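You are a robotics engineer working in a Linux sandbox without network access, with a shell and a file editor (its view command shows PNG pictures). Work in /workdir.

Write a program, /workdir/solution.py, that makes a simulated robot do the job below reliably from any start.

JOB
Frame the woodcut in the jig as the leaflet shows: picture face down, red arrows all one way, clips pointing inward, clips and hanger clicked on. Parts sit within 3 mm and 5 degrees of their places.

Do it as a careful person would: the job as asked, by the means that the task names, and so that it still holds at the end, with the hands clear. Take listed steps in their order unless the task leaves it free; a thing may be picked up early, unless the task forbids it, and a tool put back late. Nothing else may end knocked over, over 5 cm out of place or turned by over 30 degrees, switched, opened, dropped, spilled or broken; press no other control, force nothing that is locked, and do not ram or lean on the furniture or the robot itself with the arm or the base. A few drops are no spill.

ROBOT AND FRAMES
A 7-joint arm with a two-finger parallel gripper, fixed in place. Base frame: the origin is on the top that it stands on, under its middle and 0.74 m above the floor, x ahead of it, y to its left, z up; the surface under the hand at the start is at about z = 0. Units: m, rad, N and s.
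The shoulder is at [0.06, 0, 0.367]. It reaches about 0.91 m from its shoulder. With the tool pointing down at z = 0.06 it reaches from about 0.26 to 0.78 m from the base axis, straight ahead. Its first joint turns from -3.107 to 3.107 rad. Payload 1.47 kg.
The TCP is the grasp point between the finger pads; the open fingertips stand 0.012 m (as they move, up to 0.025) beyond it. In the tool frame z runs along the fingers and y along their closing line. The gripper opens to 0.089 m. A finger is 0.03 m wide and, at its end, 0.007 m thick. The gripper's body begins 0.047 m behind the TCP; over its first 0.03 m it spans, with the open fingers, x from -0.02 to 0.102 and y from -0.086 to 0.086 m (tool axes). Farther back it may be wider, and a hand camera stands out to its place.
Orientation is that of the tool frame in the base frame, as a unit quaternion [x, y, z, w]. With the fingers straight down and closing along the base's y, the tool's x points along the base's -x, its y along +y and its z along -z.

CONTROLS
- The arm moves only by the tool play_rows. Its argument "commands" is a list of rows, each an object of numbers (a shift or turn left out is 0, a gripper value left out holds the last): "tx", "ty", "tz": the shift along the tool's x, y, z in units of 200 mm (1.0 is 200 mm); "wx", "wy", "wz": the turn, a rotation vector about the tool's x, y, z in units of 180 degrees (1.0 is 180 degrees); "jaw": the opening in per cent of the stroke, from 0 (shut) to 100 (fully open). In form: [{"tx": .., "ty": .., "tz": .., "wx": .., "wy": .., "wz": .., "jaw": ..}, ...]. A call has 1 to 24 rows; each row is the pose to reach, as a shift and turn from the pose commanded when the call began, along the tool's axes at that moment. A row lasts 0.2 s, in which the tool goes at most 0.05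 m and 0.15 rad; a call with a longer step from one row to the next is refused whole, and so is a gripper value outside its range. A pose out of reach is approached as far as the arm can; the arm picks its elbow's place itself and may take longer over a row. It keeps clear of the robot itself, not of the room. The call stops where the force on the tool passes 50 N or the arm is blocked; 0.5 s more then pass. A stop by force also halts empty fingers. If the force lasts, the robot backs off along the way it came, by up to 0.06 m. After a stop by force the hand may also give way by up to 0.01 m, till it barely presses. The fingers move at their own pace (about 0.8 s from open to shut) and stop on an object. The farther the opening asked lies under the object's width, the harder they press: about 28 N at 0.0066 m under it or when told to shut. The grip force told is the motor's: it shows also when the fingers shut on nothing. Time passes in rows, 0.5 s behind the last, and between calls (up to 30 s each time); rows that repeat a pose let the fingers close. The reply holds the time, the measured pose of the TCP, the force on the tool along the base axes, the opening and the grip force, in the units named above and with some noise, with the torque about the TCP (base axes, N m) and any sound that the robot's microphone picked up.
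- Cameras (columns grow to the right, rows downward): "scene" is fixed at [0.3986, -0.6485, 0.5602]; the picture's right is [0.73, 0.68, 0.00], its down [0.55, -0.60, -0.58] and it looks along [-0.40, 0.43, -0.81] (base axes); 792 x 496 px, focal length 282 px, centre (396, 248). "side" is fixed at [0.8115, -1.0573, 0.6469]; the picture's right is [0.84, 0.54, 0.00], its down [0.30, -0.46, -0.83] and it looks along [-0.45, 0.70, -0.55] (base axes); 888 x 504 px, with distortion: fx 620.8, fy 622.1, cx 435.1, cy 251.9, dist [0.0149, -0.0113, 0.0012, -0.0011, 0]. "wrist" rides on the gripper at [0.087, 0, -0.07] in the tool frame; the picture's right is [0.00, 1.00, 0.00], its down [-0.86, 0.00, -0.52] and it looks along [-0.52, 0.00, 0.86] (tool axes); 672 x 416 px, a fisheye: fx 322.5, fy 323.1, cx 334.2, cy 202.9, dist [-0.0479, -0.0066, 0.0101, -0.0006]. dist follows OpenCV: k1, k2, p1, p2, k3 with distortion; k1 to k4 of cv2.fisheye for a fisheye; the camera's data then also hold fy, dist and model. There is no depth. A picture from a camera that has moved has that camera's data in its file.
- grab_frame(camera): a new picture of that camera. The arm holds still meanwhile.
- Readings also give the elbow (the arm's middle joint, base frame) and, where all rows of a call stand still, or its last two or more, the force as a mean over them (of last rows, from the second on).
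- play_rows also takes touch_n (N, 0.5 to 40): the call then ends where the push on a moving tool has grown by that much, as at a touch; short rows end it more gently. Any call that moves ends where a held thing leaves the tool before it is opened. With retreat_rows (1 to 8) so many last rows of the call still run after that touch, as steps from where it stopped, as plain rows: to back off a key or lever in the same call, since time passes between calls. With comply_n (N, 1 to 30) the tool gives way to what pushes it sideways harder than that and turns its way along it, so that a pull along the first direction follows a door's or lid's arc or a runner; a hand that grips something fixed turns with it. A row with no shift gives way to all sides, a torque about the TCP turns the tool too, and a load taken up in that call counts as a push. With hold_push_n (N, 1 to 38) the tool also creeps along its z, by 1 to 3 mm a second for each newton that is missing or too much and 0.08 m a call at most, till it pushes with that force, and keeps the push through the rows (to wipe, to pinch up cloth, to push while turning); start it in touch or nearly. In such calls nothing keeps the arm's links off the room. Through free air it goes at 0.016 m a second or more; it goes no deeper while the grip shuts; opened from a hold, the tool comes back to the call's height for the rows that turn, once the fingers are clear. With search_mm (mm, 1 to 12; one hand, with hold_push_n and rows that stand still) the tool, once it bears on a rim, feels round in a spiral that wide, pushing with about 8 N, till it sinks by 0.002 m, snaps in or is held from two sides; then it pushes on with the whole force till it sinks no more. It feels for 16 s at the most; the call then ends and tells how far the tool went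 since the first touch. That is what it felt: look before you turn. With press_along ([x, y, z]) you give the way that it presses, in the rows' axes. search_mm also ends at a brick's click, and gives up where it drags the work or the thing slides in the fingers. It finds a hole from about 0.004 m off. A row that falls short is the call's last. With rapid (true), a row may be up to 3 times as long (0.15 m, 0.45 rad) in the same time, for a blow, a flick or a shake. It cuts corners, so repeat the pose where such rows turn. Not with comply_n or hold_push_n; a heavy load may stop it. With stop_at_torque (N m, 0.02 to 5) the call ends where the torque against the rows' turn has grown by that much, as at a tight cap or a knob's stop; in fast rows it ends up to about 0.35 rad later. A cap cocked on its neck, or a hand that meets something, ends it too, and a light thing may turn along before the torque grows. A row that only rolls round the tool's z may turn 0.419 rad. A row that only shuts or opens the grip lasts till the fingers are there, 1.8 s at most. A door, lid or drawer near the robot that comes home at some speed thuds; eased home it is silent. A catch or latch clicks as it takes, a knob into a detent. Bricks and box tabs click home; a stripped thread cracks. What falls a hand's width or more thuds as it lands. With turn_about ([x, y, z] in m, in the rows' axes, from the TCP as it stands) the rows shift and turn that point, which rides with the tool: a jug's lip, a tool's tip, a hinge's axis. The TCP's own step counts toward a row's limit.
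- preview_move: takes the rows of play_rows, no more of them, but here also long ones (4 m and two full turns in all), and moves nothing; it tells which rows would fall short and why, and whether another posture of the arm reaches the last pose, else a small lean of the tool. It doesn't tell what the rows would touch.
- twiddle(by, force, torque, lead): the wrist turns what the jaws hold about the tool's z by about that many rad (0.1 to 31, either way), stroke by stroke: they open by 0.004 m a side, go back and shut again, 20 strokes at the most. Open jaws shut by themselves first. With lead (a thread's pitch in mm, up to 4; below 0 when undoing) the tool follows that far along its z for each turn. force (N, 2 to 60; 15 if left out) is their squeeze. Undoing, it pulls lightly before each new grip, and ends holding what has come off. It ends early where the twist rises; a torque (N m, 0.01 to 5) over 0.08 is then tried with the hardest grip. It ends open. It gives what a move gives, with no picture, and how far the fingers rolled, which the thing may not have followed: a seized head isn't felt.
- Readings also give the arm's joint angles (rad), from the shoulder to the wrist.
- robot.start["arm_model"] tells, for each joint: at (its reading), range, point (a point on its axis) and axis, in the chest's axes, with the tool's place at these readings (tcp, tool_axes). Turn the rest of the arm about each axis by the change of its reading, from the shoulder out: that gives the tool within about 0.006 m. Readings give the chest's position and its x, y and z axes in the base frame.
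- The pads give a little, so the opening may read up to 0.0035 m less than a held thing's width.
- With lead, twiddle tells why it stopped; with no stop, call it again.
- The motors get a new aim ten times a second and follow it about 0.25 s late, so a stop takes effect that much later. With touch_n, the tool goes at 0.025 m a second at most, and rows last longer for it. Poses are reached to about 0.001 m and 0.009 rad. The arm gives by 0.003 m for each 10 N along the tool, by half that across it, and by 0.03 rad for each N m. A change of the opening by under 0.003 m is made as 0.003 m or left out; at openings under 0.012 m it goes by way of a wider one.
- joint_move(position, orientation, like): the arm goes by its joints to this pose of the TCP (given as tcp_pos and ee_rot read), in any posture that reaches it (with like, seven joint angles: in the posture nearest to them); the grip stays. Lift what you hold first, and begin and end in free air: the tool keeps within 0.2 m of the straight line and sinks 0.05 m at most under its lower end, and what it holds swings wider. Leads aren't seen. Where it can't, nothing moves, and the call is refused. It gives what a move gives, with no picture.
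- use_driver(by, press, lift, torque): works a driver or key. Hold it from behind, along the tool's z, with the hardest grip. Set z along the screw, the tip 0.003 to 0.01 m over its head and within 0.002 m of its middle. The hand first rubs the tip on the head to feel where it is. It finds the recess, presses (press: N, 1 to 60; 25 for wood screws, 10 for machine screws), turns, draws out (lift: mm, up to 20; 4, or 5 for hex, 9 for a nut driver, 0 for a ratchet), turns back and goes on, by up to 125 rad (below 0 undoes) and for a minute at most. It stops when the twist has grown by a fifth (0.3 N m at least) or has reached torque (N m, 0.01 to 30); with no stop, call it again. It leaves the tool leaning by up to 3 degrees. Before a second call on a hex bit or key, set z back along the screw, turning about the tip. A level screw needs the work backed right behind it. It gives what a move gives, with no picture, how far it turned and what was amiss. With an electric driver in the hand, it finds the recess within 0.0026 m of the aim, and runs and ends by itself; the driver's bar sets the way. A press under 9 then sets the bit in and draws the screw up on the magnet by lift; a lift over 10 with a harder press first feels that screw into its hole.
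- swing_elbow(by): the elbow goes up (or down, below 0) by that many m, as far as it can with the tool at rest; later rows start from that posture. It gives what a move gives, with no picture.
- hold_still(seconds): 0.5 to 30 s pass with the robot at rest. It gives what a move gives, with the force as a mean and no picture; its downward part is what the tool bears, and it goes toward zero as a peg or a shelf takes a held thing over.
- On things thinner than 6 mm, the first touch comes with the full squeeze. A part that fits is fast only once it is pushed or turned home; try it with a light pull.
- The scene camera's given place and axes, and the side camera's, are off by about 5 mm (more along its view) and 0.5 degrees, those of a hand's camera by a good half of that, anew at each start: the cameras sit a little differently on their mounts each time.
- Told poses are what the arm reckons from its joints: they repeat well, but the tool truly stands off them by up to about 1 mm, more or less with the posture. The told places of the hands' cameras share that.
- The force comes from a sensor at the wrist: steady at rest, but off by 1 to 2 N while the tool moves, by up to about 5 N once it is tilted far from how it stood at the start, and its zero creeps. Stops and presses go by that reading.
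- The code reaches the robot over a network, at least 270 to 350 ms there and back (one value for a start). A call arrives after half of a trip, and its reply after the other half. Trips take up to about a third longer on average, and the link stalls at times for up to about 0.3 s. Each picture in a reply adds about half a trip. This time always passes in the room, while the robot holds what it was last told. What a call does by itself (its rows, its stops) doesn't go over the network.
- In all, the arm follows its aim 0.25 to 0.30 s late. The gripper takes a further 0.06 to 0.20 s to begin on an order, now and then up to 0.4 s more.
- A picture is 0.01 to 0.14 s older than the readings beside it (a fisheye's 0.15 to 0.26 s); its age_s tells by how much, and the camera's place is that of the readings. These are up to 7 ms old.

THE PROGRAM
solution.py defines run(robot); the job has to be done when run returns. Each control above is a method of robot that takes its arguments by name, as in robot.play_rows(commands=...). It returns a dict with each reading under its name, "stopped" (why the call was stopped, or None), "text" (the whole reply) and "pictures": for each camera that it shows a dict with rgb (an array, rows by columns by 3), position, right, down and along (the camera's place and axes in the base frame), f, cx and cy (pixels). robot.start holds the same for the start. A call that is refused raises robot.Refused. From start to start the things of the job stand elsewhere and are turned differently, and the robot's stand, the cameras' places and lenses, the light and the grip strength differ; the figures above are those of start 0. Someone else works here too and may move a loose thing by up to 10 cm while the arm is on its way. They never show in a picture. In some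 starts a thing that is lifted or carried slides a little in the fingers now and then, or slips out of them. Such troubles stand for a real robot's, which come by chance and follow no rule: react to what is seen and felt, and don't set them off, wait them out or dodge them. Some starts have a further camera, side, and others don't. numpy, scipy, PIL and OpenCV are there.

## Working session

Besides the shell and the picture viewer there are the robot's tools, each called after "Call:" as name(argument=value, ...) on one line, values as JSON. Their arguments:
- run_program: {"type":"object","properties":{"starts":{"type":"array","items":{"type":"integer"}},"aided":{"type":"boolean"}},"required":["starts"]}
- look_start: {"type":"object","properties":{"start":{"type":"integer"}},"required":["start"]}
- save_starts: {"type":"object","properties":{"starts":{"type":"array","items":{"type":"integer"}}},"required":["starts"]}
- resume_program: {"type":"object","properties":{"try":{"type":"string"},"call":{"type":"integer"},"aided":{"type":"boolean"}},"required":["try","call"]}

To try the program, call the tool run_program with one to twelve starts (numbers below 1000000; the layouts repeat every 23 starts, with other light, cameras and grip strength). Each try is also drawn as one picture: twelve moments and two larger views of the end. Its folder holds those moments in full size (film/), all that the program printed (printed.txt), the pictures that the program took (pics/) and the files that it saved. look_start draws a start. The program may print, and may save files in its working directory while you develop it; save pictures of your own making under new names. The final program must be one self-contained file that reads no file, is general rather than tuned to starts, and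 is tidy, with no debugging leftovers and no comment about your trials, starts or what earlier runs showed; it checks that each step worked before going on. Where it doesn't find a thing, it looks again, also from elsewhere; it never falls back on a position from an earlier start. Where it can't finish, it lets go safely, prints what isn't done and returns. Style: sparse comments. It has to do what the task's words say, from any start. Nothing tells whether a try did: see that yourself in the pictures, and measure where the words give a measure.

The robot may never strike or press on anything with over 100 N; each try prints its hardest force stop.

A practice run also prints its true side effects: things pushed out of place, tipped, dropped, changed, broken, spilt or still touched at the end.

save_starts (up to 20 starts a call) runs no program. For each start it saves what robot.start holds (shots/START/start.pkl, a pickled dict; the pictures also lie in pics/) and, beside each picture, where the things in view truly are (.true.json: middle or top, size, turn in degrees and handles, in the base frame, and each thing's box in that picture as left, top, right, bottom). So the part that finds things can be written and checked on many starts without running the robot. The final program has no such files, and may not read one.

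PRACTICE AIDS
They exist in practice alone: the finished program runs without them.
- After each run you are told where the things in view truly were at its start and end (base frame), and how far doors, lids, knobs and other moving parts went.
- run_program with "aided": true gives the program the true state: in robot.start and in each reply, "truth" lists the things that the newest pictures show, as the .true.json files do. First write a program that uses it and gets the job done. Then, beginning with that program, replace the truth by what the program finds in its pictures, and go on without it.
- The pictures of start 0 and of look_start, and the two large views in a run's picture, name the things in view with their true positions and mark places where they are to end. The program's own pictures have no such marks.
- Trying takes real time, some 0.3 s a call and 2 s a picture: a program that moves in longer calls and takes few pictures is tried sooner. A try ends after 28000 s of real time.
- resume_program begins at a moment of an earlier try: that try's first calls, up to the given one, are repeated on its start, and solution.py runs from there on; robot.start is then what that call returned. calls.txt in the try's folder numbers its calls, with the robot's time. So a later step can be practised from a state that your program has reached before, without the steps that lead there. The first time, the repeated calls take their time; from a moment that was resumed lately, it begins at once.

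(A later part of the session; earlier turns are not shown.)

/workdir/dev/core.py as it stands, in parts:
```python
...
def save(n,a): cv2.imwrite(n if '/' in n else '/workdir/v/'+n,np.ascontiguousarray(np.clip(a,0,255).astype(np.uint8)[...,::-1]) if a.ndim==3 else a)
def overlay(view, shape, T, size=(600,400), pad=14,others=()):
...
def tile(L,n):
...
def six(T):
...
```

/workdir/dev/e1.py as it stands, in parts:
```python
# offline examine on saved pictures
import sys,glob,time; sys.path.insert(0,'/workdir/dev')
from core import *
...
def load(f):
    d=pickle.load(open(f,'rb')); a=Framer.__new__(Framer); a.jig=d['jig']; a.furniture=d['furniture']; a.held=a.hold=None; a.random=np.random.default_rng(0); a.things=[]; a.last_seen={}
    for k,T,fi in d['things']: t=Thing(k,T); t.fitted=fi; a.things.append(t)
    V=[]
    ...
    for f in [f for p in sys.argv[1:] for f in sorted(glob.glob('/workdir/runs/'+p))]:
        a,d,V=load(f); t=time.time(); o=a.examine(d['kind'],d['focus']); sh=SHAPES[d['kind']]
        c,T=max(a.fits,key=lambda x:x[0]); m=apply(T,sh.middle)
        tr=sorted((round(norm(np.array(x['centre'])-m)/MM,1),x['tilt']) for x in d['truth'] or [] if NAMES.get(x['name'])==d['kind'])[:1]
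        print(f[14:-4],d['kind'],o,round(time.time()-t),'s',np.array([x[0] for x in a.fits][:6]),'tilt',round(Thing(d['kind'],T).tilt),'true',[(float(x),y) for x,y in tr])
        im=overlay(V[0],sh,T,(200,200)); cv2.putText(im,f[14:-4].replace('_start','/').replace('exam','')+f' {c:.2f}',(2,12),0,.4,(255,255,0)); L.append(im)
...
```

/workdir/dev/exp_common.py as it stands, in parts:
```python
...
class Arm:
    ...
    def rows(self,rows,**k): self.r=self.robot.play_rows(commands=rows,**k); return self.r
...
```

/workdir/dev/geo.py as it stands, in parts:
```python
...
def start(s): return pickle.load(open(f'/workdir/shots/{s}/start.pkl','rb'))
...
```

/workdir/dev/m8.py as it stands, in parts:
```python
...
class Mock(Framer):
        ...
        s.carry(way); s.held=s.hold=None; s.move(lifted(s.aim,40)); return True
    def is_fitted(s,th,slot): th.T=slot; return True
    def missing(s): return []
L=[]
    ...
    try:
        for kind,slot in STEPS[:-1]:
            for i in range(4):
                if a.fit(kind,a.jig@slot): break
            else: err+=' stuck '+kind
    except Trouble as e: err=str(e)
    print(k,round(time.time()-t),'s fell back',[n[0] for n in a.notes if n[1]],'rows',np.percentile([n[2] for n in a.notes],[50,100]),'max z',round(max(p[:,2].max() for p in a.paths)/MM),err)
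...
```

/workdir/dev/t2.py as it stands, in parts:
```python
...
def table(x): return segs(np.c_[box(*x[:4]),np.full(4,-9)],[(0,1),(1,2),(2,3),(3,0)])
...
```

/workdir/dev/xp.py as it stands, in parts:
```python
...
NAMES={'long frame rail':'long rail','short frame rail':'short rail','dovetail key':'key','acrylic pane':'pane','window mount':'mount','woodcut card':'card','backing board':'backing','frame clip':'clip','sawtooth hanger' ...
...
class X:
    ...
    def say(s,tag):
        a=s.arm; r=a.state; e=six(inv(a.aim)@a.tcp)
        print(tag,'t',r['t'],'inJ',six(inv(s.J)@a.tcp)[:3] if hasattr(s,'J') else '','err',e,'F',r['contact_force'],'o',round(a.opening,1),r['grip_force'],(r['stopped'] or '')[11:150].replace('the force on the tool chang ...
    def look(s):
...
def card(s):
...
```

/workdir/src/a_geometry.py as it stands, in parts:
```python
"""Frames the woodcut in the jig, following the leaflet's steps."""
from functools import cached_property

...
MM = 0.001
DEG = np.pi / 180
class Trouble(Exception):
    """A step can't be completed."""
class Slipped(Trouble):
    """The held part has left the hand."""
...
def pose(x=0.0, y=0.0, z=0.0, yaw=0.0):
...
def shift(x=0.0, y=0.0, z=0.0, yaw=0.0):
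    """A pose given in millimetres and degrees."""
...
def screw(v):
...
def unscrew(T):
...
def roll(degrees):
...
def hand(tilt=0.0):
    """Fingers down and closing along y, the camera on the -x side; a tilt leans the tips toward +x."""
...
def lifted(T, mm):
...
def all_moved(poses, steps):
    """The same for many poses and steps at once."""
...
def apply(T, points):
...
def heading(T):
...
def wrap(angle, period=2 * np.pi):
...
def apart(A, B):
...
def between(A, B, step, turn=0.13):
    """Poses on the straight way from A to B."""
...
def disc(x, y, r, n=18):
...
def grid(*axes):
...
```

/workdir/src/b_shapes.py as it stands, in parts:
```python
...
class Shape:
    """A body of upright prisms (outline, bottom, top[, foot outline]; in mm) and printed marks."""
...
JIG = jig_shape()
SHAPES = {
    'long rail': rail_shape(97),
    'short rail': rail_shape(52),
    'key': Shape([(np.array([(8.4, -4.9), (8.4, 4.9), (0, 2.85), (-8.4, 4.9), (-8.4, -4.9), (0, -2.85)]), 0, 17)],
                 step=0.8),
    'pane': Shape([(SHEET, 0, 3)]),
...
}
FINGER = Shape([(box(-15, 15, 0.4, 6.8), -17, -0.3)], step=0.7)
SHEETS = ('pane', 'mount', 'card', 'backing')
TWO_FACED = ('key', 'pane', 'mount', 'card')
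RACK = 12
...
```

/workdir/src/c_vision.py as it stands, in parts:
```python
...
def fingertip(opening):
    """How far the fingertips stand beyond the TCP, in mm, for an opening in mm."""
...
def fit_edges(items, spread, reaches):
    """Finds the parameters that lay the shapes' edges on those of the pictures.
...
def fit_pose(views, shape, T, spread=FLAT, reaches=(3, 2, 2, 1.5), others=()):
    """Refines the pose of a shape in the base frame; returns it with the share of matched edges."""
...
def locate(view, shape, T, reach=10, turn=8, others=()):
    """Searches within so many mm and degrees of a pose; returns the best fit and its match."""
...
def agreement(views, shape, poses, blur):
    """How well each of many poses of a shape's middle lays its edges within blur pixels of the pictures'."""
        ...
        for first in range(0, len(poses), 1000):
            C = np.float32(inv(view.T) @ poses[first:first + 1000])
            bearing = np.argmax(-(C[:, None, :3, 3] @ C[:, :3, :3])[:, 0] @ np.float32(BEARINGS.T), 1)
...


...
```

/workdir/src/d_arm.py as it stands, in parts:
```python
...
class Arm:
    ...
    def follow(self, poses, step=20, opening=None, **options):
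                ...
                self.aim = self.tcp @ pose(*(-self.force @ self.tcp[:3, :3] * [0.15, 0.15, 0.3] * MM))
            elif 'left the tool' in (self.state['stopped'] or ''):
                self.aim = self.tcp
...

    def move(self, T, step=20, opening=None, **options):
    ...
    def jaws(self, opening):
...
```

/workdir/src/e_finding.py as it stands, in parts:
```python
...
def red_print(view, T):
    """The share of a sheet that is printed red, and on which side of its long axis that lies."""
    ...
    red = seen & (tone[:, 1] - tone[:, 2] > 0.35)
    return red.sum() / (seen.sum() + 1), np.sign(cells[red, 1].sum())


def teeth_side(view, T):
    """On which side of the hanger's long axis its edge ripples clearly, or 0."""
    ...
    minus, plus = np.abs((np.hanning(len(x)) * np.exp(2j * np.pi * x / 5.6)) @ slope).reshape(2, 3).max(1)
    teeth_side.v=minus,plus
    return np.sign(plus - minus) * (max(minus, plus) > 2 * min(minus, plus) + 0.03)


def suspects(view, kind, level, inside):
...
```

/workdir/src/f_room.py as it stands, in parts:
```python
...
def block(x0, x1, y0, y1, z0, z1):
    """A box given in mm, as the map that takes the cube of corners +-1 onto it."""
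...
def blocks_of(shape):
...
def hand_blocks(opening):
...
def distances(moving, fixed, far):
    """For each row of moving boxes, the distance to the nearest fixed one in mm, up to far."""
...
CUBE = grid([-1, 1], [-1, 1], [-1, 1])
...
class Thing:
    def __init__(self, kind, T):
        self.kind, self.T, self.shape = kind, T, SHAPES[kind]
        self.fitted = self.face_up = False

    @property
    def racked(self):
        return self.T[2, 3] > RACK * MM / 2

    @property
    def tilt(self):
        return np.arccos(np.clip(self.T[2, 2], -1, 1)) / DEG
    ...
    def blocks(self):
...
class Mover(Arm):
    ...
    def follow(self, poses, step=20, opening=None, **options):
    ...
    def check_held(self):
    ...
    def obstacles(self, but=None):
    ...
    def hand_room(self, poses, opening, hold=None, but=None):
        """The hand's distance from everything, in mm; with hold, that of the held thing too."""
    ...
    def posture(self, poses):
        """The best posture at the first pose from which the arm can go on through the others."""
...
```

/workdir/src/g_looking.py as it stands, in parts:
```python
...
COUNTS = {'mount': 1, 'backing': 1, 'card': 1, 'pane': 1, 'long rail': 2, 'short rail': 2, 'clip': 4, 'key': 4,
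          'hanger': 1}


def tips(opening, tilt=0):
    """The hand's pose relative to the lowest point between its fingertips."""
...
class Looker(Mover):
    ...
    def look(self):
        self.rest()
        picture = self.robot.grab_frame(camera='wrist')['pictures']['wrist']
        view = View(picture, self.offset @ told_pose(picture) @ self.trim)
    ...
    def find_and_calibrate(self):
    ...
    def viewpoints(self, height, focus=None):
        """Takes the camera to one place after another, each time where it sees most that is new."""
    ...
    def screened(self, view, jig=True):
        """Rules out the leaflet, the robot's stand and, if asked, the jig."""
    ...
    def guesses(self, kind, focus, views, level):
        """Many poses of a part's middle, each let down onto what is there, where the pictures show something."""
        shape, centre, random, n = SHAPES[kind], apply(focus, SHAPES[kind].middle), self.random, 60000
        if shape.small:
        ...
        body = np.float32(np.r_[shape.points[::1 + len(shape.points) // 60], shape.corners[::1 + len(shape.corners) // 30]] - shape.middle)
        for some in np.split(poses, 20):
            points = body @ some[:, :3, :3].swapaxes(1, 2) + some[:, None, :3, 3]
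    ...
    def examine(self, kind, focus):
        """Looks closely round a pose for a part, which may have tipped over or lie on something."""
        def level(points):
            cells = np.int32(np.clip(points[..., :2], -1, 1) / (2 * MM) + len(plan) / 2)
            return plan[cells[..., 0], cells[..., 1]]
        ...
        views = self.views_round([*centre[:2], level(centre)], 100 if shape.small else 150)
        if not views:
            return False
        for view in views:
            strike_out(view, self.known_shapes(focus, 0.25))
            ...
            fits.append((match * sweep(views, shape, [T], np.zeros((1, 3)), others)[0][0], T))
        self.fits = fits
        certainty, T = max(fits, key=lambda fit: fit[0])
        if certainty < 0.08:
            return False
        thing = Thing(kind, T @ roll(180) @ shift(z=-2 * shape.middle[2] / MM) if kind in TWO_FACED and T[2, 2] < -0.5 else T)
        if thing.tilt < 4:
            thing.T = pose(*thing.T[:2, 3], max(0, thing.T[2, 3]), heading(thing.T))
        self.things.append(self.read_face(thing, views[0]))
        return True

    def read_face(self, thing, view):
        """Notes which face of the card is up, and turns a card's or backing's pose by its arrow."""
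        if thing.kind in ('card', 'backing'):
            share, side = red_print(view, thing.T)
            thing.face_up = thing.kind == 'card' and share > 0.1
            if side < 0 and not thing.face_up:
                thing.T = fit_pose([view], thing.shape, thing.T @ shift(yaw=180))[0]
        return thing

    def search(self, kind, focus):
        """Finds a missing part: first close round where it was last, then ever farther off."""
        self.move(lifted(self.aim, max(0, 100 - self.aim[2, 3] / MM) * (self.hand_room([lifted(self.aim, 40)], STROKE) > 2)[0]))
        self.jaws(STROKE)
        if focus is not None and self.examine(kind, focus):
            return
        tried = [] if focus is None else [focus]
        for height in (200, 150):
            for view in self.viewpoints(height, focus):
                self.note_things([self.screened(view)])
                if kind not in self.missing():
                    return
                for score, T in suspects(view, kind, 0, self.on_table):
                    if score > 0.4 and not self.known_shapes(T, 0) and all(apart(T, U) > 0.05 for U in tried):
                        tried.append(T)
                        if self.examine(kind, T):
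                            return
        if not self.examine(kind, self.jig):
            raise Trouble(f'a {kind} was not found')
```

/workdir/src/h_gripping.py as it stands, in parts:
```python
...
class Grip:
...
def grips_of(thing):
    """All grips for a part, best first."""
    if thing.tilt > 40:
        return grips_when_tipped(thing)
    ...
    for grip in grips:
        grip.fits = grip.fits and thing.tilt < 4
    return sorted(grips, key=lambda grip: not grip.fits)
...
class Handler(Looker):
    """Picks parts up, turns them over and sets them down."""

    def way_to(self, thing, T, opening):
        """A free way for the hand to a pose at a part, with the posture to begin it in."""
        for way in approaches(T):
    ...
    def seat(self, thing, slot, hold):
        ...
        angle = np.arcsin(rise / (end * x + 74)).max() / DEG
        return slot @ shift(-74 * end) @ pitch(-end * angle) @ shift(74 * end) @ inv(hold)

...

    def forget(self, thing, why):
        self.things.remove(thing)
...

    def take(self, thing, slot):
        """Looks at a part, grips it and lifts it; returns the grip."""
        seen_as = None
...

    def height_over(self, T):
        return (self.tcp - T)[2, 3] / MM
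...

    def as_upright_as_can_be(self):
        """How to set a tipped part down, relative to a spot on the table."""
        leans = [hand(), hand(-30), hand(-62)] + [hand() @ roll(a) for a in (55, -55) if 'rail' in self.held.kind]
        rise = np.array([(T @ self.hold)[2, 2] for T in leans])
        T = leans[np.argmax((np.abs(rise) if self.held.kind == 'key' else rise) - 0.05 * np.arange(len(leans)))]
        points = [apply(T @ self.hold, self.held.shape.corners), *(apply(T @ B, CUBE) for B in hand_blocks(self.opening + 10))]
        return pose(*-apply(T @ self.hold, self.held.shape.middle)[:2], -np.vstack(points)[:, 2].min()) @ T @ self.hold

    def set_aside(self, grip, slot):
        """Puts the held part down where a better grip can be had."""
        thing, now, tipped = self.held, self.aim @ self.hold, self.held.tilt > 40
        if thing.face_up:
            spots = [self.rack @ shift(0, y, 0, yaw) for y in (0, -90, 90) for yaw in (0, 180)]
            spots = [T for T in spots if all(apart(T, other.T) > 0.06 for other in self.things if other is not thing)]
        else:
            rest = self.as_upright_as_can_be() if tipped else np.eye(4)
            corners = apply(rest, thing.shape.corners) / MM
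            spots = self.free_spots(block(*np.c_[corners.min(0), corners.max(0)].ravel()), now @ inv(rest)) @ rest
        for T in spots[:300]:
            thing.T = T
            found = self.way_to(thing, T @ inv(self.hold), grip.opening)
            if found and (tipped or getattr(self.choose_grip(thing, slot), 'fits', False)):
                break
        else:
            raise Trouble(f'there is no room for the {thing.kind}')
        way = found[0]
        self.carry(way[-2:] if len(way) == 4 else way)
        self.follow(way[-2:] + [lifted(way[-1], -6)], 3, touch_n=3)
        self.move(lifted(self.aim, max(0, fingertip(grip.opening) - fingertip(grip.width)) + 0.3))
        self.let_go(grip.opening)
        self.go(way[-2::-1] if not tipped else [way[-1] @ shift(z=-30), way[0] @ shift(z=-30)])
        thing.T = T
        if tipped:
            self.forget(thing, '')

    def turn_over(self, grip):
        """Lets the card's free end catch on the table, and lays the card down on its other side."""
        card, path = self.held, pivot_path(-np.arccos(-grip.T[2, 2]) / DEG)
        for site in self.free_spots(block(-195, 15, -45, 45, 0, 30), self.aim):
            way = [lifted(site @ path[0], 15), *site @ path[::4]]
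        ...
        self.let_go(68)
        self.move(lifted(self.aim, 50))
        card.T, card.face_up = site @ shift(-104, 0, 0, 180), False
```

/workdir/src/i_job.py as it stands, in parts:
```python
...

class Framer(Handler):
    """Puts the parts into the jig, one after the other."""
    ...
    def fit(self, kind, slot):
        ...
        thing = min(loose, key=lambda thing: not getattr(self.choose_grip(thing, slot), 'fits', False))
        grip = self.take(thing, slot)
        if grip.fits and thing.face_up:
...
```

```bash
cd /workdir; python3 - <<'E'
def sub(f,a,b):
    s=open(f).read(); assert s.count(a)==1,(f,a,s.count(a)); open(f,'w').write(s.replace(a,b))
def cut(f,a,b,new):
    s=open(f).read(); i=s.index(a); j=s.index(b,i) if b else len(s); open(f,'w').write(s[:i]+new+s[j:])
sub('src/e_finding.py',"    teeth_side.v=minus,plus\n","")
sub('src/e_finding.py',"(max(minus, plus) > 2 * min(minus, plus) + 0.03)","(max(minus, plus) > 2 * min(minus, plus) + 0.15)")
sub('src/e_finding.py',"return red.sum() / (seen.sum() + 1), np.sign(cells[red, 1].sum())","return red.sum() / (seen.sum() + 1), np.sign(cells[red, 1].sum()) * (red.sum() > 8)")
sub('src/b_shapes.py',"FINGER = ","""PINS = {'clip': Shape([(disc(0, 0, 1.9, 12), 0, 7)], step=0.6),
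        'hanger': Shape([(disc(x, 0, 1.9, 12), 0, 7) for x in (-16, 16)], step=0.6)}
FINGER = """)
sub('src/f_room.py',"        self.fitted = self.face_up = False\n","        self.step, self.face_up, self.way_known = None, False, False\n\n    @property\n    def fitted(self):\n        return self.step is not None\n")
sub('src/f_room.py',"    @property\n    def blocks(self):","    @property\n    def middle(self):\n        return apply(self.T, self.shape.middle)\n\n    @property\n    def blocks(self):")
f='src/g_looking.py'
sub(f,"self.random, 60000","self.random, 120000")
sub(f,"np.split(poses, 20)","np.split(poses, 40)")
sub(f,'''        """Looks closely round a pose for a part, which may have tipped over or lie on something."""''','''        """Looks closely round a pose for a part, which may have tipped over or lie on something.

        Returns how certain the best find is, and the find."""''')
sub(f,"        if not views:\n            return False\n","        if not views:\n            return 0, None\n")
cut(f,"        self.fits = fits\n",None,'''        certainty, T = max(fits, key=lambda fit: fit[0])
        thing = Thing(kind, T @ roll(180) @ shift(z=-2 * shape.middle[2] / MM) if kind in TWO_FACED and T[2, 2] < 0 else T)
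        if thing.tilt < 3:
            height = thing.middle[2] - shape.middle[2]
            thing.T = pose(*thing.T[:2, 3], height * (height > 2 * MM), heading(thing.T))
        for view in views[::-1]:
            self.read_face(thing, view)
        return certainty, thing

    def read_face(self, thing, view):
        """Notes which face of the card is up, and turns a part's pose to agree with its arrow or teeth."""
        side = 1
        if thing.kind in ('card', 'backing'):
            share, side = red_print(view, thing.T)
            thing.face_up = thing.kind == 'card' and share > 0.1
        elif thing.kind == 'hanger':
            side = -teeth_side(view, thing.T) * (thing.tilt < 40)
        thing.way_known |= bool(side)
        if side < 0 and not thing.face_up:
            thing.T = fit_pose([view], thing.shape, thing.T @ shift(yaw=180))[0]

    def finds(self, kind, focus):
        """Looks for a part: first close round where it was last, then ever farther off."""
        tried = [] if focus is None else [focus]
        if tried:
            yield self.examine(kind, focus)
        for height in (200, 150):
            for view in self.viewpoints(height, focus):
                self.note_things([self.screened(view)])
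                if kind not in self.missing():
                    yield 1, self.things.pop(max(k for k, thing in enumerate(self.things) if thing.kind == kind))
                for score, T in suspects(view, kind, 0, self.on_table):
                    if score > 0.4 and not self.known_shapes(T, 0) and all(apart(T, U) > 0.05 for U in tried):
                        tried.append(T)
                        yield self.examine(kind, T)
            for x in (-65, 65):
                yield self.examine(kind, self.jig @ shift(x))

    def search(self, kind, finds):
        """Takes the first sure find, or else the best one."""
        best = 0.08, None
        for find in finds:
            best = max(best, find, key=lambda find: find[0])
            if best[0] > SURE:
                break
        if best[1] is None:
            raise Trouble(f'a {kind} was not found')
        self.things.append(best[1])
''')
sub(f,"          'hanger': 1}\n","          'hanger': 1}\nSURE = 0.2\n")
f='src/h_gripping.py'
cut(f,"    def forget(","    def height_over(",'''    def forget(self, thing):
        self.things.remove(thing)
        self.last_seen[thing.kind] = thing.T

    def sight(self, thing, view):
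        """Updates a loose part from a close picture."""
        poses, reach, turn = [thing.T], 10, 15 if thing.shape.small else 5
        if thing.kind in SHEETS and thing.T[2, 3] < 15 * MM:
            poses, reach = [lifted(thing.T, z - thing.T[2, 3] / MM) for z in (RACK, 0)], 20
        T, match = max((locate(view, thing.shape, T, reach, turn) for T in poses), key=lambda fit: fit[1])
        if match > 0.3:
            thing.T = T
            self.read_face(thing, view)
        if match <= 0.3 or not thing.way_known:
            self.forget(thing)
            raise Trouble(f'the {thing.kind} is not seen as it was')

    def take(self, thing, slot, fresh):
        """Grips a part and lifts it. Unless it was examined just now, it gets a close look first."""
        seen_as = None
        for _ in range(4):
            self.grip = grip = self.choose_grip(thing, slot)
            if grip is None:
                self.drag_clear(thing)
                raise Trouble(f'the {thing.kind} could not be gripped where it lay')
            way, q = self.way_to(thing, thing.T @ grip.T, grip.opening)
            if fresh or thing.tilt > 3 or seen_as is not None and norm(unscrew(inv(seen_as) @ way[-1])[3:]) < 20 * DEG:
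                break
            self.jaws(grip.opening + 8)
            self.sight(thing, self.look_at(thing, way))
            seen_as = way[-1]
        self.jaws(grip.opening)
        self.travel(way[0], q)
        self.go(way[1:2])
        growth = fingertip(grip.width) - fingertip(grip.opening)
        if self.follow(way[2:] + [lifted(way[-1], -(2.5 + growth) * grip.flush)], 4, touch_n=4):
            self.move(lifted(self.tcp, growth - 0.3))
        if self.height_over(way[-1]) < 2.5:
            self.jaws(0)
        if abs(self.opening - grip.width) > 2.5:
            self.jaws(grip.opening)
            self.forget(thing)
            self.go(way[-2::-1])
            raise Trouble(f'the grip on the {thing.kind} failed')
        self.held, self.hold = thing, inv(lifted(way[-1], self.height_over(way[-1]))) @ thing.T
        self.go(way[-2::-1] if len(way) > 4 else way[-2:-1], 10)

    def touch(self, thing, point):
        """Brings the shut fingertips down on a point of a part; returns how many mm too high they met it."""
        yaws = sorted(heading(thing.T) + np.arange(8) * np.pi / 4, key=lambda a: abs(wrap(a - heading(self.aim))))
        for T in (pose(*point, yaw) @ tips(0, tilt) for tilt in (0, -20, -45) for yaw in yaws):
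            found = self.way_to(thing, T, 0)
            if found:
                break
        else:
            raise Trouble(f'the {thing.kind} is out of reach')
        way, q = found
        self.jaws(0)
        self.travel(way[0], q)
        self.follow(way[1:-1], 5, touch_n=5) or self.move(lifted(T, -5), 2, touch_n=3)
        return self.height_over(T)

    def drag(self, thing, point, way):
        """Presses lightly on a point of a part and pulls it along; it has to be looked for afterwards."""
        try:
            self.touch(thing, point)
        finally:
            thing.T = pose(*way) @ thing.T
            self.forget(thing)
        self.move(lifted(self.aim, -0.8))
        self.move(pose(*way) @ self.aim, 3, touch_n=12)
        self.move(lifted(self.aim, 30))

    def drag_clear(self, thing):
        """Drags a part to where there is more room round it and the arm reaches it better."""
        def merit(way):
            poses = [lifted(pose(*way * u) @ thing.T, 12) for u in np.linspace(0, 1, 8)]
            room = distances(np.array(poses)[:, None] @ blocks_of(thing.shape) @ np.diag([1, 1, 0.5, 1]) - shift(z=11) + np.eye(4), fixed, 40)
            reach = norm(thing.middle[:2] + way - self.chain.points[0, :2])
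            return room[-1] + 3 * (room.min() - room[0]) - 300 * max(0.15, abs(reach - 0.45)) - 100 * norm(way)

        floor = apply(thing.T, thing.shape.corners)[:, 2].min()
        fixed = np.array([B for B in self.obstacles(thing) if apply(B, CUBE)[:, 2].max() > floor + 3 * MM])
        way = max((d for r in (10, 25, 50) for d in disc(0, 0, r * MM, 12)), key=merit)
        self.drag(thing, [*thing.middle[:2], apply(thing.T, thing.shape.corners)[:, 2].max()], way)

''')
sub(f,"""            poses = [lifted(pose(*way * u) @ thing.T, 12) for u in np.linspace(0, 1, 8)]
            room = distances(np.array(poses)[:, None] @ blocks_of(thing.shape) @ np.diag([1, 1, 0.5, 1]) - shift(z=11) + np.eye(4), fixed, 40)
""","""            room = distances(np.array([pose(*way * u) @ thing.blocks for u in np.linspace(0, 1, 8)]), fixed, 40)
""")
sub(f,'''    """Picks parts up, turns them over and sets them down."""
''','''    """Picks parts up, turns them over and sets them down."""

    grip = None
''')
cut(f,"    def as_upright_as_can_be(","    def turn_over(",'''    def as_upright_as_can_be(self):
        """How to set a tipped part down, relative to a spot on the table."""
        leans = [hand(), hand(-30), hand(-62)] + [hand() @ roll(a) for a in (55, -55) if 'rail' in self.held.kind]
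        rise = np.array([(T @ self.hold)[2, 2] for T in leans])
        T = leans[np.argmax((np.abs(rise) if self.held.kind == 'key' else rise) - 0.05 * np.arange(len(leans)))]
        points = [apply(T @ self.hold, self.held.shape.corners), *(apply(T @ B, CUBE) for B in hand_blocks(self.grip.opening))]
        return pose(*-apply(T @ self.hold, self.held.shape.middle)[:2], -np.vstack(points)[:, 2].min()) @ T @ self.hold

    def set_aside(self, slot):
        """Puts the held part down, if possible where a better grip can be had."""
        thing, grip, now = self.held, self.grip, self.aim @ self.hold
        tipped = thing.tilt > 40 or (hand() @ self.hold)[2, 2] < 0.9 and grip.flush
        rest = self.as_upright_as_can_be() if tipped else np.eye(4)
        corners = apply(rest, thing.shape.corners) / MM
        spots = list(self.free_spots(block(*np.c_[corners.min(0), corners.max(0)].ravel()), now @ inv(rest))[:300] @ rest)
        if thing.face_up and self.rack is not None:
            racked = [self.rack @ shift(0, y, 0, yaw) for y in (0, -90, 90) for yaw in (0, 180)]
            spots[:0] = [T for T in racked if all(apart(T, other.T) > 0.06 for other in self.things if other is not thing)]
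        choice = None
        for thing.T in spots:
            found = self.way_to(thing, thing.T @ inv(self.hold), grip.opening)
            good = found and (tipped or getattr(self.choose_grip(thing, slot), 'fits', False))
            if good or found and choice is None:
                choice = thing.T, found[0]
            if good:
                break
        if choice is None:
            raise Trouble(f'there is no room for the {thing.kind}')
        T, way = choice
        self.carry(way[-2:] if len(way) == 4 else way)
        self.follow(way[-2:] + [lifted(way[-1], -6)], 3, touch_n=3)
        self.move(lifted(self.aim, max(0, fingertip(grip.opening) - fingertip(grip.width)) + 0.3))
        self.let_go(grip.opening)
        thing.T = T
        if tipped:
            self.forget(thing)
        self.go([self.aim @ shift(z=-25), way[0] @ shift(z=-25)] if tipped else way[-2::-1])

''')
sub(f,"thing.tilt > 40 or (hand() @ self.hold)[2, 2] < 0.9 and grip.flush","thing.tilt > 40")
sub(f,"    def turn_over(self, grip):","    def turn_over(self):")
sub(f,"np.arccos(-grip.T[2, 2])","np.arccos(-self.grip.T[2, 2])")
sub(f,"        self.move(lifted(self.aim, 50))\n        card.T, card.face_up = site @ shift(-104, 0, 0, 180), False","        card.T, card.face_up, card.way_known = site @ shift(-104, 0, 0, 180), False, False\n        self.move(lifted(self.aim, 50))")
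sub(f,"return slot @ shift(-74 * end) @","return slot @ shift(-74.4 * end) @")
cut('src/i_job.py',"class Framer(",None,'''def offset(thing, slot):
    """How far a part is from a place: in mm across, in mm up and in degrees."""
    turn = wrap(heading(thing.T) - heading(slot), np.pi if thing.kind in ('key', 'pane', 'mount') else 2 * np.pi)
    return apart(thing.T, slot) / MM, (thing.T - slot)[2, 3] / MM, max(abs(turn) / DEG, 180 * thing.face_up)


class Framer(Handler):
    """Puts the parts into the jig, one after the other."""

    def check_hold(self):
        """Measures how the part sits in the fingers, where it may have slid; returns the picture."""
        def fit(start):
            def place(x):
                return screw([x[0], x[1], x[2], 0, x[3], 0]) @ start

            x, _ = fit_edges([(view, shape, lambda x: inv(self.mount) @ place(x), ())],
                             (2 * MM, 0.5 * MM, MM, 1 * DEG), (3, 2, 2, 1.5))
            return agreement([view], shape, [view.tcp @ place(x) @ pose(*shape.middle)], 0)[0], place(x * [1, 0, 1, 1])

        view, shape = self.look(), self.held.shape
        self.check_held()
        score, hold = fit(self.hold)
        if not shape.small:
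            pads = shift(z=fingertip(self.opening) - 5)
            slides = grid(np.arange(-8, 9) * MM, [0], np.arange(-1, 9) * MM, [0], np.arange(-30, 31) * DEG, [0])
            holds = all_moved(pads, slides) @ inv(pads) @ self.hold
            other = fit(holds[agreement([view], shape, view.tcp @ holds @ pose(*shape.middle), 1).argmax()])
            hold = other[1] if other[0] > 1.15 * score else hold
        self.hold = hold
        return view

    def feel_in(self, T, slack):
        """Feels round for the way in if the part has met a rim; tells whether it is in."""
        if self.height_over(T) > slack:
            self.follow([self.aim] * 3, hold_push_n=10, search_mm=3)
        return self.height_over(T) < slack or 'snap' in self.heard

    def insert_rail(self, slot):
        def at(y, z):
            return slot @ shift(0, y, z) @ inv(self.hold)

        # A short rail comes down just outside the mitres and then closes them.
        outside = -3 if self.held.kind == 'short rail' else 0
        self.move(at(outside, (inv(slot) @ self.aim @ self.hold)[2, 3] / MM))
        self.follow([at(outside, 11), at(-0.4, 11), at(-0.4, -3)], 3, touch_n=6)
        if self.height_over(at(0, 0)) > 3:
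            return False
        self.let_go(30)
        return True

    def insert_key(self, slot):
        T = slot @ inv(self.hold)
        self.move(lifted(T, self.height_over(T)))
        self.move(T, 2, touch_n=3)
        if not self.feel_in(T, 8):
            return False
        self.let_go(self.opening + 8)
        return True

    def insert_sheet(self, slot):
        T = self.seat(self.held, slot, self.hold)
        self.move(lifted(T, self.height_over(T)))
        self.move(T, 2, touch_n=3)
        if self.height_over(T) > 2.5:
            return False
        self.let_go(66)
        return True

    def insert_snap(self, slot):
        T = slot @ inv(self.hold)
        self.move(lifted(T, self.height_over(T)))
        self.move(lifted(T, 13))
        self.move(lifted(T, -2), 2, touch_n=3)
        if not self.feel_in(T, 4.5):
            return False
        self.push(24)
        self.let_go(self.opening + (9 if self.held.kind == 'clip' else 5))
        return True

    def push(self, force):
        """Pushes down with that force, and eases off."""
        self.move(lifted(self.aim, max(0, self.height_over(self.aim))))
        self.move(lifted(self.aim, -4 - 0.35 * force), 1, touch_n=force)
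        self.move(lifted(self.aim, max(0, self.height_over(self.aim))))

    def insert(self, slot):
        """Tries to seat the held part and let go of it."""
        kind = self.held.kind
        method = (self.insert_sheet if kind in SHEETS else self.insert_rail if 'rail' in kind
                  else self.insert_key if kind == 'key' else self.insert_snap)
        for nudge in ((0, 0), (0, 0.8), (0, -0.8), (1, 0), (-1, 0)):
            T = self.seat(self.held, slot, self.hold)
            way = [lifted(T, z) for z in range(22 if kind in PINS else 12, 60, 3)]
            way = [way[np.argmax(self.hand_room(way, self.opening, self.hold) > 5)], T]
            if apart(self.aim, way[0]) > 10 * MM:
                self.carry(way)
            else:
                self.move(lifted(self.aim, -self.height_over(way[0])))
            view, aim = self.check_hold(), slot
            if (self.aim @ self.hold)[2, 2] < np.cos(25 * DEG) or not self.can_fit(self.held, slot, self.hold):
                break
            if kind in PINS:
                pins, match = locate(view, PINS[kind], slot, 2.5, 0, [(self.held.shape, view.tcp @ self.hold)])
                aim = pose(*(pins - slot)[:3, 3]) @ slot if match > 0.3 and apart(pins, slot) < 3 * MM else slot
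            if method(aim @ shift(*nudge)):
                self.move(lifted(self.aim, 35))
                return True
        self.move(lifted(self.aim, 10))
        return False

    def overview(self):
        self.jaws(STROKE)
        poses = [self.jig @ shift(20 * np.cos(yaw * DEG), 0, 130, yaw) @ hand() for yaw in (0, 180)]
        self.travel(min(poses, key=lambda T: self.posture([T])[1]))
        return self.look()

    def seen_in_place(self, thing, view, slot):
        others = [(JIG, self.jig)] + [(other.shape, other.T) for other in self.things if other.fitted and other is not thing]
        T, match = locate(view, thing.shape, slot, 5, 8 if thing.shape.small else 2, others)
        across, _, turn = offset(Thing(thing.kind, T), slot)
        return match > 0.25 and across < 2.8 and turn < 4.8

    def check_rails(self):
        """Until the keys lock them, rails can be knocked out of place."""
        view = self.overview()
        for rail in [thing for thing in self.things if thing.fitted]:
            if not self.seen_in_place(rail, view, rail.T):
                self.forget(rail)

    def press_home(self, thing, slot):
        """Presses a part that lies at its place home; tells whether it is down."""
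        top = thing.shape.prisms[0][2] if thing.kind in SHEETS else thing.shape.corners[:, 2].max()
        points = [[0, 0, top]]
        if thing.kind in SHEETS:
            end = np.sign(apply(inv(slot), self.aim[:3, 3])[0])
            points = [[45 * MM * k, 14 * MM * k, top] for k in (end, -end)]
        for point in apply(slot, points):
            height = self.touch(thing, point)
            if thing.kind not in SHEETS:
                before = self.tcp
                self.push(20 if thing.kind == 'key' else 33)
                height += self.height_over(before)
            self.move(lifted(self.aim, 35))
            if not -2 < height < 1.6:
                return False
        return True

    def finish(self, thing, step):
        """Completes and checks a step whose part has been let go at its place."""
        thing.T = slot = self.slot(step)
        try:
            if 'rail' in thing.kind or 'snap' in self.heard:
                done = True
            elif thing.kind in SHEETS:
                done = self.press_home(thing, slot)
            else:
                done = self.press_home(thing, slot)
                self.jaws(40)
                done = 'snap' in self.heard or done and self.seen_in_place(thing, self.look_at(thing, [self.aim]), slot)
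        except (Trouble, self.robot.Refused):
            done = False
        if not done:
            self.forget(thing)
            raise Trouble(f'the {thing.kind} does not sit right')
        thing.step = step
        if 'rail' in thing.kind:
            self.check_rails()

    def slot(self, step):
        return self.jig @ STEPS[step][1]

    def open_steps(self):
        return [step for step in range(len(STEPS)) if all(thing.step != step for thing in self.things)]

    def lost_part(self, kind, slot):
        """Like finds, but a sheet that isn't seen round the frame may have fallen right into it."""
        focus = self.last_seen.get(kind)
        finds = self.finds(kind, focus)
        yield next(finds, (0, None))
        if kind in SHEETS and focus is not None and apart(focus, slot) < 0.05:
            sheet = Thing(kind, slot)
            if self.press_home(sheet, slot):
                yield 1, sheet
            self.jaws(STROKE)
        yield from finds

    def fit(self, step, attempt):
        """One try at a step."""
        kind, slot, self.heard = STEPS[step][0], self.slot(step), ''
        while kind in self.missing():
            self.jaws(STROKE)
            self.search(kind, self.lost_part(kind, slot))
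        loose = [thing for thing in self.things if thing.kind == kind and not thing.fitted]
        for thing, other in ((thing, other) for thing in loose for other in self.open_steps() if STEPS[other][0] == kind):
            across, up, turn = offset(thing, self.slot(other))
            if across < 2 and turn < 4.5 and thing.tilt < 3 and up < (13 if kind == 'key' else 3.5):
                return self.finish(thing, other)
        thing = min(loose, key=lambda thing: (apart(thing.T, self.jig) > 0.12, thing.tilt < 3,
                                              not getattr(self.choose_grip(thing, slot), 'fits', False)))
        across, _, turn = offset(thing, slot)
        if kind in SHEETS and across < 20 and turn < 12 and attempt % 4:
            return self.ease_in(thing, slot)
        self.take(thing, slot, False)
        if self.grip.fits and thing.face_up:
            self.turn_over()
        elif self.grip.fits and self.insert(slot):
            self.finish(thing, step)
        else:
            self.set_aside(slot)
            if self.grip.fits and step <= 4:
                self.check_rails()

    def ease_in(self, sheet, slot):
        """Drags a sheet that hangs on the rails by its higher end, till it drops in."""
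        slot = slot @ shift(yaw=180 * (abs(wrap(heading(sheet.T) - heading(slot))) > 2))
        points = grid([-50, 50], [-20, 20], [3]) * MM
        point = points[apply(sheet.T, points)[:, 2].argmax()]
        way = (apply(slot, point) - apply(sheet.T, point))[:2]
        self.drag(sheet, apply(sheet.T, point), way * (1 + MM / norm(way)))

    def recover(self, trouble, slot):
        """Leaves the hand empty and clear of the work."""
        if self.held is not None and not isinstance(trouble, Slipped):
            try:
                return self.set_aside(slot)
            except Slipped:
                pass
            except (Trouble, self.robot.Refused):
                with suppress(Slipped):
                    self.move(lifted(self.aim, -self.aim[2, 3] / MM), 5, touch_n=3)
        if self.held is not None:
            thing = self.held
            self.let_go(self.opening + 8 * (self.opening > 2))
            self.forget(thing)
        rise = max(0, 100 - self.aim[2, 3] / MM)
        way = max(([lifted(self.aim @ shift(z=-back), z) for z in (0, rise / 2, rise)] for back in (0, 40, 80)),
                  key=lambda way: min(1, self.hand_room(way[1:], self.opening).min()))
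        self.follow(way)

    def work(self):
        self.find_and_calibrate()
        self.survey()
        for kind in self.missing():
            with suppress(Trouble):
                self.search(kind, self.finds(kind, None))
        self.assemble()

    def assemble(self):
        attempts = [0] * len(STEPS)
        while self.open_steps():
            step = self.open_steps()[0]
            attempts[step] += 1
            if attempts[step] > 24:
                raise Trouble(f'the {STEPS[step][0]} could not be fitted')
            try:
                self.fit(step, attempts[step])
            except (Trouble, self.robot.Refused) as trouble:
                print(f'{trouble}; trying again')
                self.recover(trouble, self.slot(step))
        view = self.overview()
        for thing in self.things:
            if thing.kind not in SHEETS and not self.seen_in_place(thing, view, thing.T):
                print(f'A {thing.kind} could not be seen in its place at the end.')


def run(robot):
    framer = Framer(robot)
    try:
        framer.work()
        print('The woodcut is framed.')
    except (Trouble, robot.Refused) as trouble:
        print(f'Stopped: {trouble}. Not fitted:', ', '.join(STEPS[step][0] for step in framer.open_steps()))
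''')
sub('src/a_geometry.py',"from functools import","from contextlib import suppress\nfrom functools import")
sub(f,'''    def take(self, thing, slot, fresh):
        """Grips a part and lifts it. Unless it was examined just now, it gets a close look first."""''','''    def take(self, thing, slot):
        """Looks at a part, grips it and lifts it."""''')
sub(f,"if fresh or thing.tilt > 3 or","if thing.tilt > 3 or")
sub('src/i_job.py',"self.take(thing, slot, False)","self.take(thing, slot)")
sub(f,"grip.fits and thing.tilt < 4","grip.fits and thing.tilt <= 3")
sub('src/c_vision.py',"            C = np.float32(inv(view.T) @ poses[first:first + 1000])","            C = np.float32(inv(view.T) @ np.asarray(poses[first:first + 1000]))")
E
cat > dev/dbg.py <<'E'
"""Development wrapper: logs to log.txt, checkpoints before each try at a step, can inject drops."""
import sys,time,traceback,copy; sys.path.insert(0,'/workdir/dev')
import core
from core import *
from xp import true_things,NAMES
class Spy:
    def __init__(s,r,n=0): s.r=r; s.n=n; s.start=r.start; s.Refused=r.Refused; s.truth=r.start.get('truth'); s.t=0
    def __getattr__(s,name):
        def f(**k):
            s.n+=1; o=getattr(s.r,name)(**k); s.t=o.get('t',s.t)
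            if name=='grab_frame': s.truth=o.get('truth')
            st=o.get('stopped')
            if o.get('heard'): log('    heard',o['heard'])
            if st and 'as much as was asked' not in st and 'left the tool' not in st: log('    STOP',name,st[:90])
            return o
        return f
LOG=None; A=None; SHOTS=[]; DROP=None
def log(*a): print(f'[{A.robot.n} {A.robot.t:.0f}s]' if A else '',*a,file=LOG,flush=True)
def r1(v): return np.round(v,1).tolist()
def truth_near(kind,T,r=.03):
    m=apply(T,SHAPES[kind].middle); L=[(norm(t['centre']-m),t) for t in A.robot.truth or [] if NAMES.get(t['name'])==kind]
    if not L or min(l[0] for l in L)>r: return 'true-' if kind!='hanger' and A.robot.truth else ''
    t=min(L,key=lambda l:l[0])[1]; e=np.r_[(apply(inv(T),t['centre'])-SHAPES[kind].middle)/MM,wrap(t['yaw']+90*(kind=='clip')-heading(T)/DEG,180 if kind in TWO_FACED else 360)]
    return f'true{r1(e)} tilt{t["tilt"]}/{Thing(kind,T).tilt:.0f}'
_locate=core.locate
def spy_locate(view,shape,T,*a,**k):
    o=_locate(view,shape,T,*a,**k); spy_locate.last.append(o)
    for kind,p in PINS.items():
        if p is shape: log('  pins',round(float(o[1]),2),r1(six(inv(T)@o[0])[:2])); shot(view,shape,o[0],'pins')
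    return o
spy_locate.last=[]; core.locate=spy_locate
def shot(view,shape,T,tag):
    try:
        im=overlay(view,shape,T,(180,180)); cv2.putText(im,f'{A.robot.n} {tag}',(2,12),0,.4,(255,255,0)); SHOTS.append(im)
    except Exception: pass
def keep(tag,s,kind,T):
    d={k:v for k,v in s.view.__dict__.items() if k!='edges'}; d['rgb']=d['rgb'].astype(np.uint8)
    pickle.dump(dict(view=d,kind=kind,T=T,mount=s.mount,jig=s.jig,truth=s.robot.truth,opening=s.opening),open(f'{tag}{s.robot.n}.pkl','wb'))
class Dbg(Framer):
    def look(s):
        s.view=super().look(); return s.view
    def calibrate(s):
        o=super().calibrate(); log('cal',o,r1(six(s.trim))); return o
    def note_things(s,V):
        n=len(s.things); super().note_things(V); log('noted',len(V),'views',[(t.kind,r1(six(inv(s.jig)@t.T)[[0,1,2,5]]),truth_near(t.kind,t.T)) for t in s.things[n:]] if len(V)==1 else len(s.things),'missing',s.missing())
    def sight(s,th,v):
        T=th.T; spy_locate.last=[]
        keep('sight',s,th.kind,T)
        try: super().sight(th,v)
        finally:
            log('  sight',th.kind,[round(float(m),2) for _,m in spy_locate.last],'moved',r1(six(inv(T)@th.T)[[0,1,2,5]]),'UP'*int(th.face_up),truth_near(th.kind,th.T)); shot(v,th.shape,th.T,'sight')
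    def take(s,th,slot):
        super().take(th,slot); g=s.grip; log('  took',th.kind,'tilt',round(np.degrees(np.arccos(-g.T[2,2]))),'w',g.width,r1(s.opening),'fits',g.fits,'short',r1(six(inv(s.hold)@inv(g.T))[2]),'part tilt',round(th.tilt))
    def check_hold(s):
        H=s.hold; v=super().check_hold(); T=v.tcp@s.hold; keep('hold',s,s.held.kind,H)
        log('  hold',s.held.kind,r1(six(s.hold@inv(H))[[0,2,4]]),'o',r1(s.opening),truth_near(s.held.kind,T)); shot(v,s.held.shape,T,'hold'); return v
    def height_over(s,T):
        h=super().height_over(T); fr=sys._getframe(1)
        import linecache; line=linecache.getline(fr.f_code.co_filename,fr.f_lineno)
        if fr.f_code.co_name not in('take','insert','push') and 'lifted' not in line and 'return self.height_over(T) < slack' not in line: log('   height',fr.f_code.co_name,r1(h))
        return h
    def seen_in_place(s,th,v,slot):
        spy_locate.last=[]; o=super().seen_in_place(th,v,slot); T,m=spy_locate.last[0]
        log('  inplace',th.kind,o,round(float(m),2),r1(six(inv(slot)@T)[[0,1,5]]),truth_near(th.kind,slot))
        if not o: shot(v,th.shape,T,'NOT'); keep('not',s,th.kind,slot)
        return o
    def carry(s,way):
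        s.fell_back=False; s.carrying=True
        try: super().carry(way)
        finally: s.carrying=False
        if s.fell_back: log('  carry FELL BACK')
    def go(s,poses,step=20):
        poses=list(poses)
        if DROP and getattr(s,'carrying',False) and not s.fell_back:
            u=DROP(s)
            if u is not None:
                if u>=1: super().go(poses,step); s.jaws(s.opening+6)
                else:
                    k=max(1,int(u*len(poses))); path=poses[:k+3]; rows=[T for A_,B in zip([s.aim,*path],path) for T in between(A_,B,step*MM)]
                    if len(rows)>5: Arm.follow(s,rows[:-5],step+1); rows=rows[-5:]
                    Arm.follow(s,rows,step+1,opening=s.opening+10)
                log('  DROPPED at',round(u,2),r1(six(inv(s.jig)@s.tcp@s.hold)[:3])); raise Slipped('dropped for practice')
        super().go(poses,step)
    def travel(s,*a): s.fell_back=True; return super().travel(*a)
    def views_round(s,*a):
        s.vs=super().views_round(*a); return s.vs
    def examine(s,kind,focus):
        t=time.time(); c,th=super().examine(kind,focus)
        pickle.dump(dict(kind=kind,focus=focus,jig=s.jig,furniture=s.furniture,things=[(t.kind,t.T,t.step) for t in s.things],truth=s.robot.truth,views=[{k:(x.astype(np.uint8) if k=='rgb' else x) for k,x in v.__dict__.items() if k!='edges'} for v in s.vs]),open(f'exam{s.robot.n}.pkl','wb'))
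        log('  EXAMINE',kind,round(float(c),2),*((r1(six(inv(s.jig)@th.T)[:3]),'tilt',round(th.tilt),'off',round(apart(th.T,focus)/MM),'UP'*int(th.face_up),truth_near(kind,th.T)) if th else ()))
        if th: shot(s.vs[0],th.shape,th.T,f'exam {c:.2f}')
        return c,th
    def set_aside(s,*a): super().set_aside(*a); log('  set aside')
    def drag(s,th,p,w): log('  DRAG',th.kind,r1(w/MM)); super().drag(th,p,w)
    def turn_over(s,*a): super().turn_over(*a); log('  turned')
    def recover(s,*a): log('  TROUBLE',sys.exc_info()[1]); return super().recover(*a)
    def fit(s,step,attempt):
        d={k:v for k,v in s.__dict__.items() if k not in('robot','view','state','vs')}; d['n']=s.robot.n; pickle.dump(d,open(f'ck{s.robot.n}.pkl','wb'))
        log('STEP' if attempt==1 else ' again',step,STEPS[step][0],attempt); s.k=step,attempt
        if STOP and STOP(s): raise KeyboardInterrupt
        super().fit(step,attempt)
def go(robot,resume=None,drop=None,stop=None,setup=None):
    global LOG,A,DROP,STOP
    LOG=open('log.txt','w'); SHOTS.clear(); DROP=drop; STOP=stop
    if resume:
        d=pickle.load(open(resume,'rb')); A=Dbg.__new__(Dbg); A.__dict__.update(d); A.robot=Spy(robot,d['n']); A.state=robot.start
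    else: A=Dbg(Spy(robot))
    t=time.time(); A.k=0; core.print=lambda *a:log('PRINT',*a) if 'again' not in a[0] else None
    try:
        if setup: setup(A)
        A.assemble() if resume else A.work(); log('DONE')
    except KeyboardInterrupt: log('stopped for practice')
    except Exception: log(traceback.format_exc()); print(traceback.format_exc()[-100:])
    print('end',A.k,A.robot.n,A.robot.t,round(time.time()-t))
    for k in range(0,len(SHOTS),40): save(f'./fits{k//40}.png',tile(SHOTS[k:k+40],8))
E
python3 - <<'E'
s=open('/workdir/dev/m8.py').read()
s=s.replace("    def is_fitted(s,th,slot): th.T=slot; return True\n","    def seen_in_place(s,*a): return True\n    def push(s,f): pass\n    def height_over(s,T): return 0\n")
s=s.replace("""            for i in range(4):
                if a.fit(kind,a.jig@slot): break
""","""            for i in range(4):
                a.fit(st,1)
                if st not in a.open_steps(): break
""").replace("for kind,slot in STEPS[:-1]:","for st,(kind,slot) in enumerate(STEPS[:-1]):")
open('/workdir/dev/m8.py','w').write(s)
s=open('/workdir/dev/e1.py').read()
s=s.replace("t.fitted=fi;","t.step=fi or None;").replace("o=a.examine(d['kind'],d['focus'])","c,th=a.examine(d['kind'],d['focus'])").replace("c,T=max(a.fits,key=lambda x:x[0]);","T=th.T;").replace("d['kind'],o,round(time.time()-t),'s',np.array([x[0] for x in a.fits][:6]),","d['kind'],round(c,2),round(time.time()-t),'s',")
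open('/workdir/dev/e1.py','w').write(s)
E
cd dev; grep -n "def world" -A14 f1.py | head -30; (timeout 500 python3 m8.py 0 1 2 3 4 5 6 7 8 9 10 11 > /tmp/m1.txt 2>&1 &  timeout 500 python3 m8.py 12 13 14 15 16 17 18 19 20 21 22 > /tmp/m2.txt 2>&1; wait); cat /tmp/m1.txt /tmp/m2.txt
```

```text
7:def world(k,cls=None):
8-    r=R(); r.start=geo.start(k); a=(cls or Handler)(r); a.note_jig(JS[k]); TT=true_things(geo.truth(k)); a.things=[Thing(*t) for t in TT]
9-    for t in a.things:
10-        if t.kind in SLATS: a.furniture+=list(t.T@SLATS[t.kind])
11-        if t.kind=='mount': a.rack=t.T
12-        t.face_up=t.kind=='card'
13-    return a
14-ORDER=['long rail','short rail','key','pane','mount','card','backing','clip']
15-if __name__=='__main__':
16-  for k in range(23):
17-    a=world(k); out=[]; t0=time.time()
18-    for kind in ORDER:
19-        for th in [t for t in a.things if t.kind==kind]:
20-            G=grips_of(th); res=None
21-            for i,g in enumerate(G):
0 9 s fell back ['card'] rows [29.5 56. ] max z 59 
1 13 s fell back ['card'] rows [32. 62.] max z 59 
2 11 s fell back ['card'] rows [28. 64.] max z 59 
3 15 s fell back ['card'] rows [28. 72.] max z 59 
4 13 s fell back ['card'] rows [26. 58.] max z 63 
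5 11 s fell back ['card'] rows [29. 56.] max z 59 
6 10 s fell back [] rows [34. 49.] max z 88 
7 18 s fell back ['card'] rows [33. 74.] max z 59 
8 9 s fell back ['clip'] rows [30. 61.] max z 88 
9 13 s fell back ['card'] rows [32. 60.] max z 59 
10 10 s fell back ['card'] rows [28.5 47. ] max z 59 
11 10 s fell back [] rows [32. 56.] max z 88 
12 10 s fell back [] rows [30. 54.] max z 100 
13 10 s fell back ['card'] rows [29.5 78. ] max z 59 
14 12 s fell back ['card'] rows [29. 56.] max z 59 
15 13 s fell back ['card'] rows [31. 50.] max z 59 
16 13 s fell back ['card'] rows [30. 73.] max z 59 
17 10 s fell back ['card'] rows [31. 58.] max z 59 
18 9 s fell back ['card'] rows [28. 47.] max z 59 
19 16 s fell back [] rows [30. 71.] max z 88 
20 14 s fell back ['card'] rows [28. 50.] max z 59 
21 13 s fell back ['card'] rows [23. 48.] max z 59 
22 14 s fell back ['card'] rows [29.5 64. ] max z 59 
```

```bash
cd /workdir; cat > solution.py <<'E'
import sys; sys.path.insert(0,'/workdir/dev')
import dbg, numpy as np
def run(robot):
    rng=np.random.default_rng(int(abs(robot.start['tcp_pos'][0])*1e4))
    def drop(s):
        if s.k[1]==1 and not s.held.face_up: return rng.choice([rng.uniform(.3,.7),rng.uniform(.7,.95),rng.uniform(.7,.95),1])
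    dbg.go(robot,drop=drop)
E
cat > dev/show.sh <<'E'
#!/bin/bash
# show.sh RUN: condensed log
for d in /workdir/runs/$1*; do echo "=== $(basename $d)"; grep -E "TROUBLE|STOP|inplace.*False|missing \['|Error|Trouble|cal False|EXAM|DRAG|DROP|PRINT|DONE${2:+|$2}" $d/log.txt | grep -vE "for practice|it sank" | sed -E 's/^\[([0-9]+) [0-9]+s\] +/\1 /; s/, /,/g' | cut -c1-130; done
E
```

```text
(no output)
```

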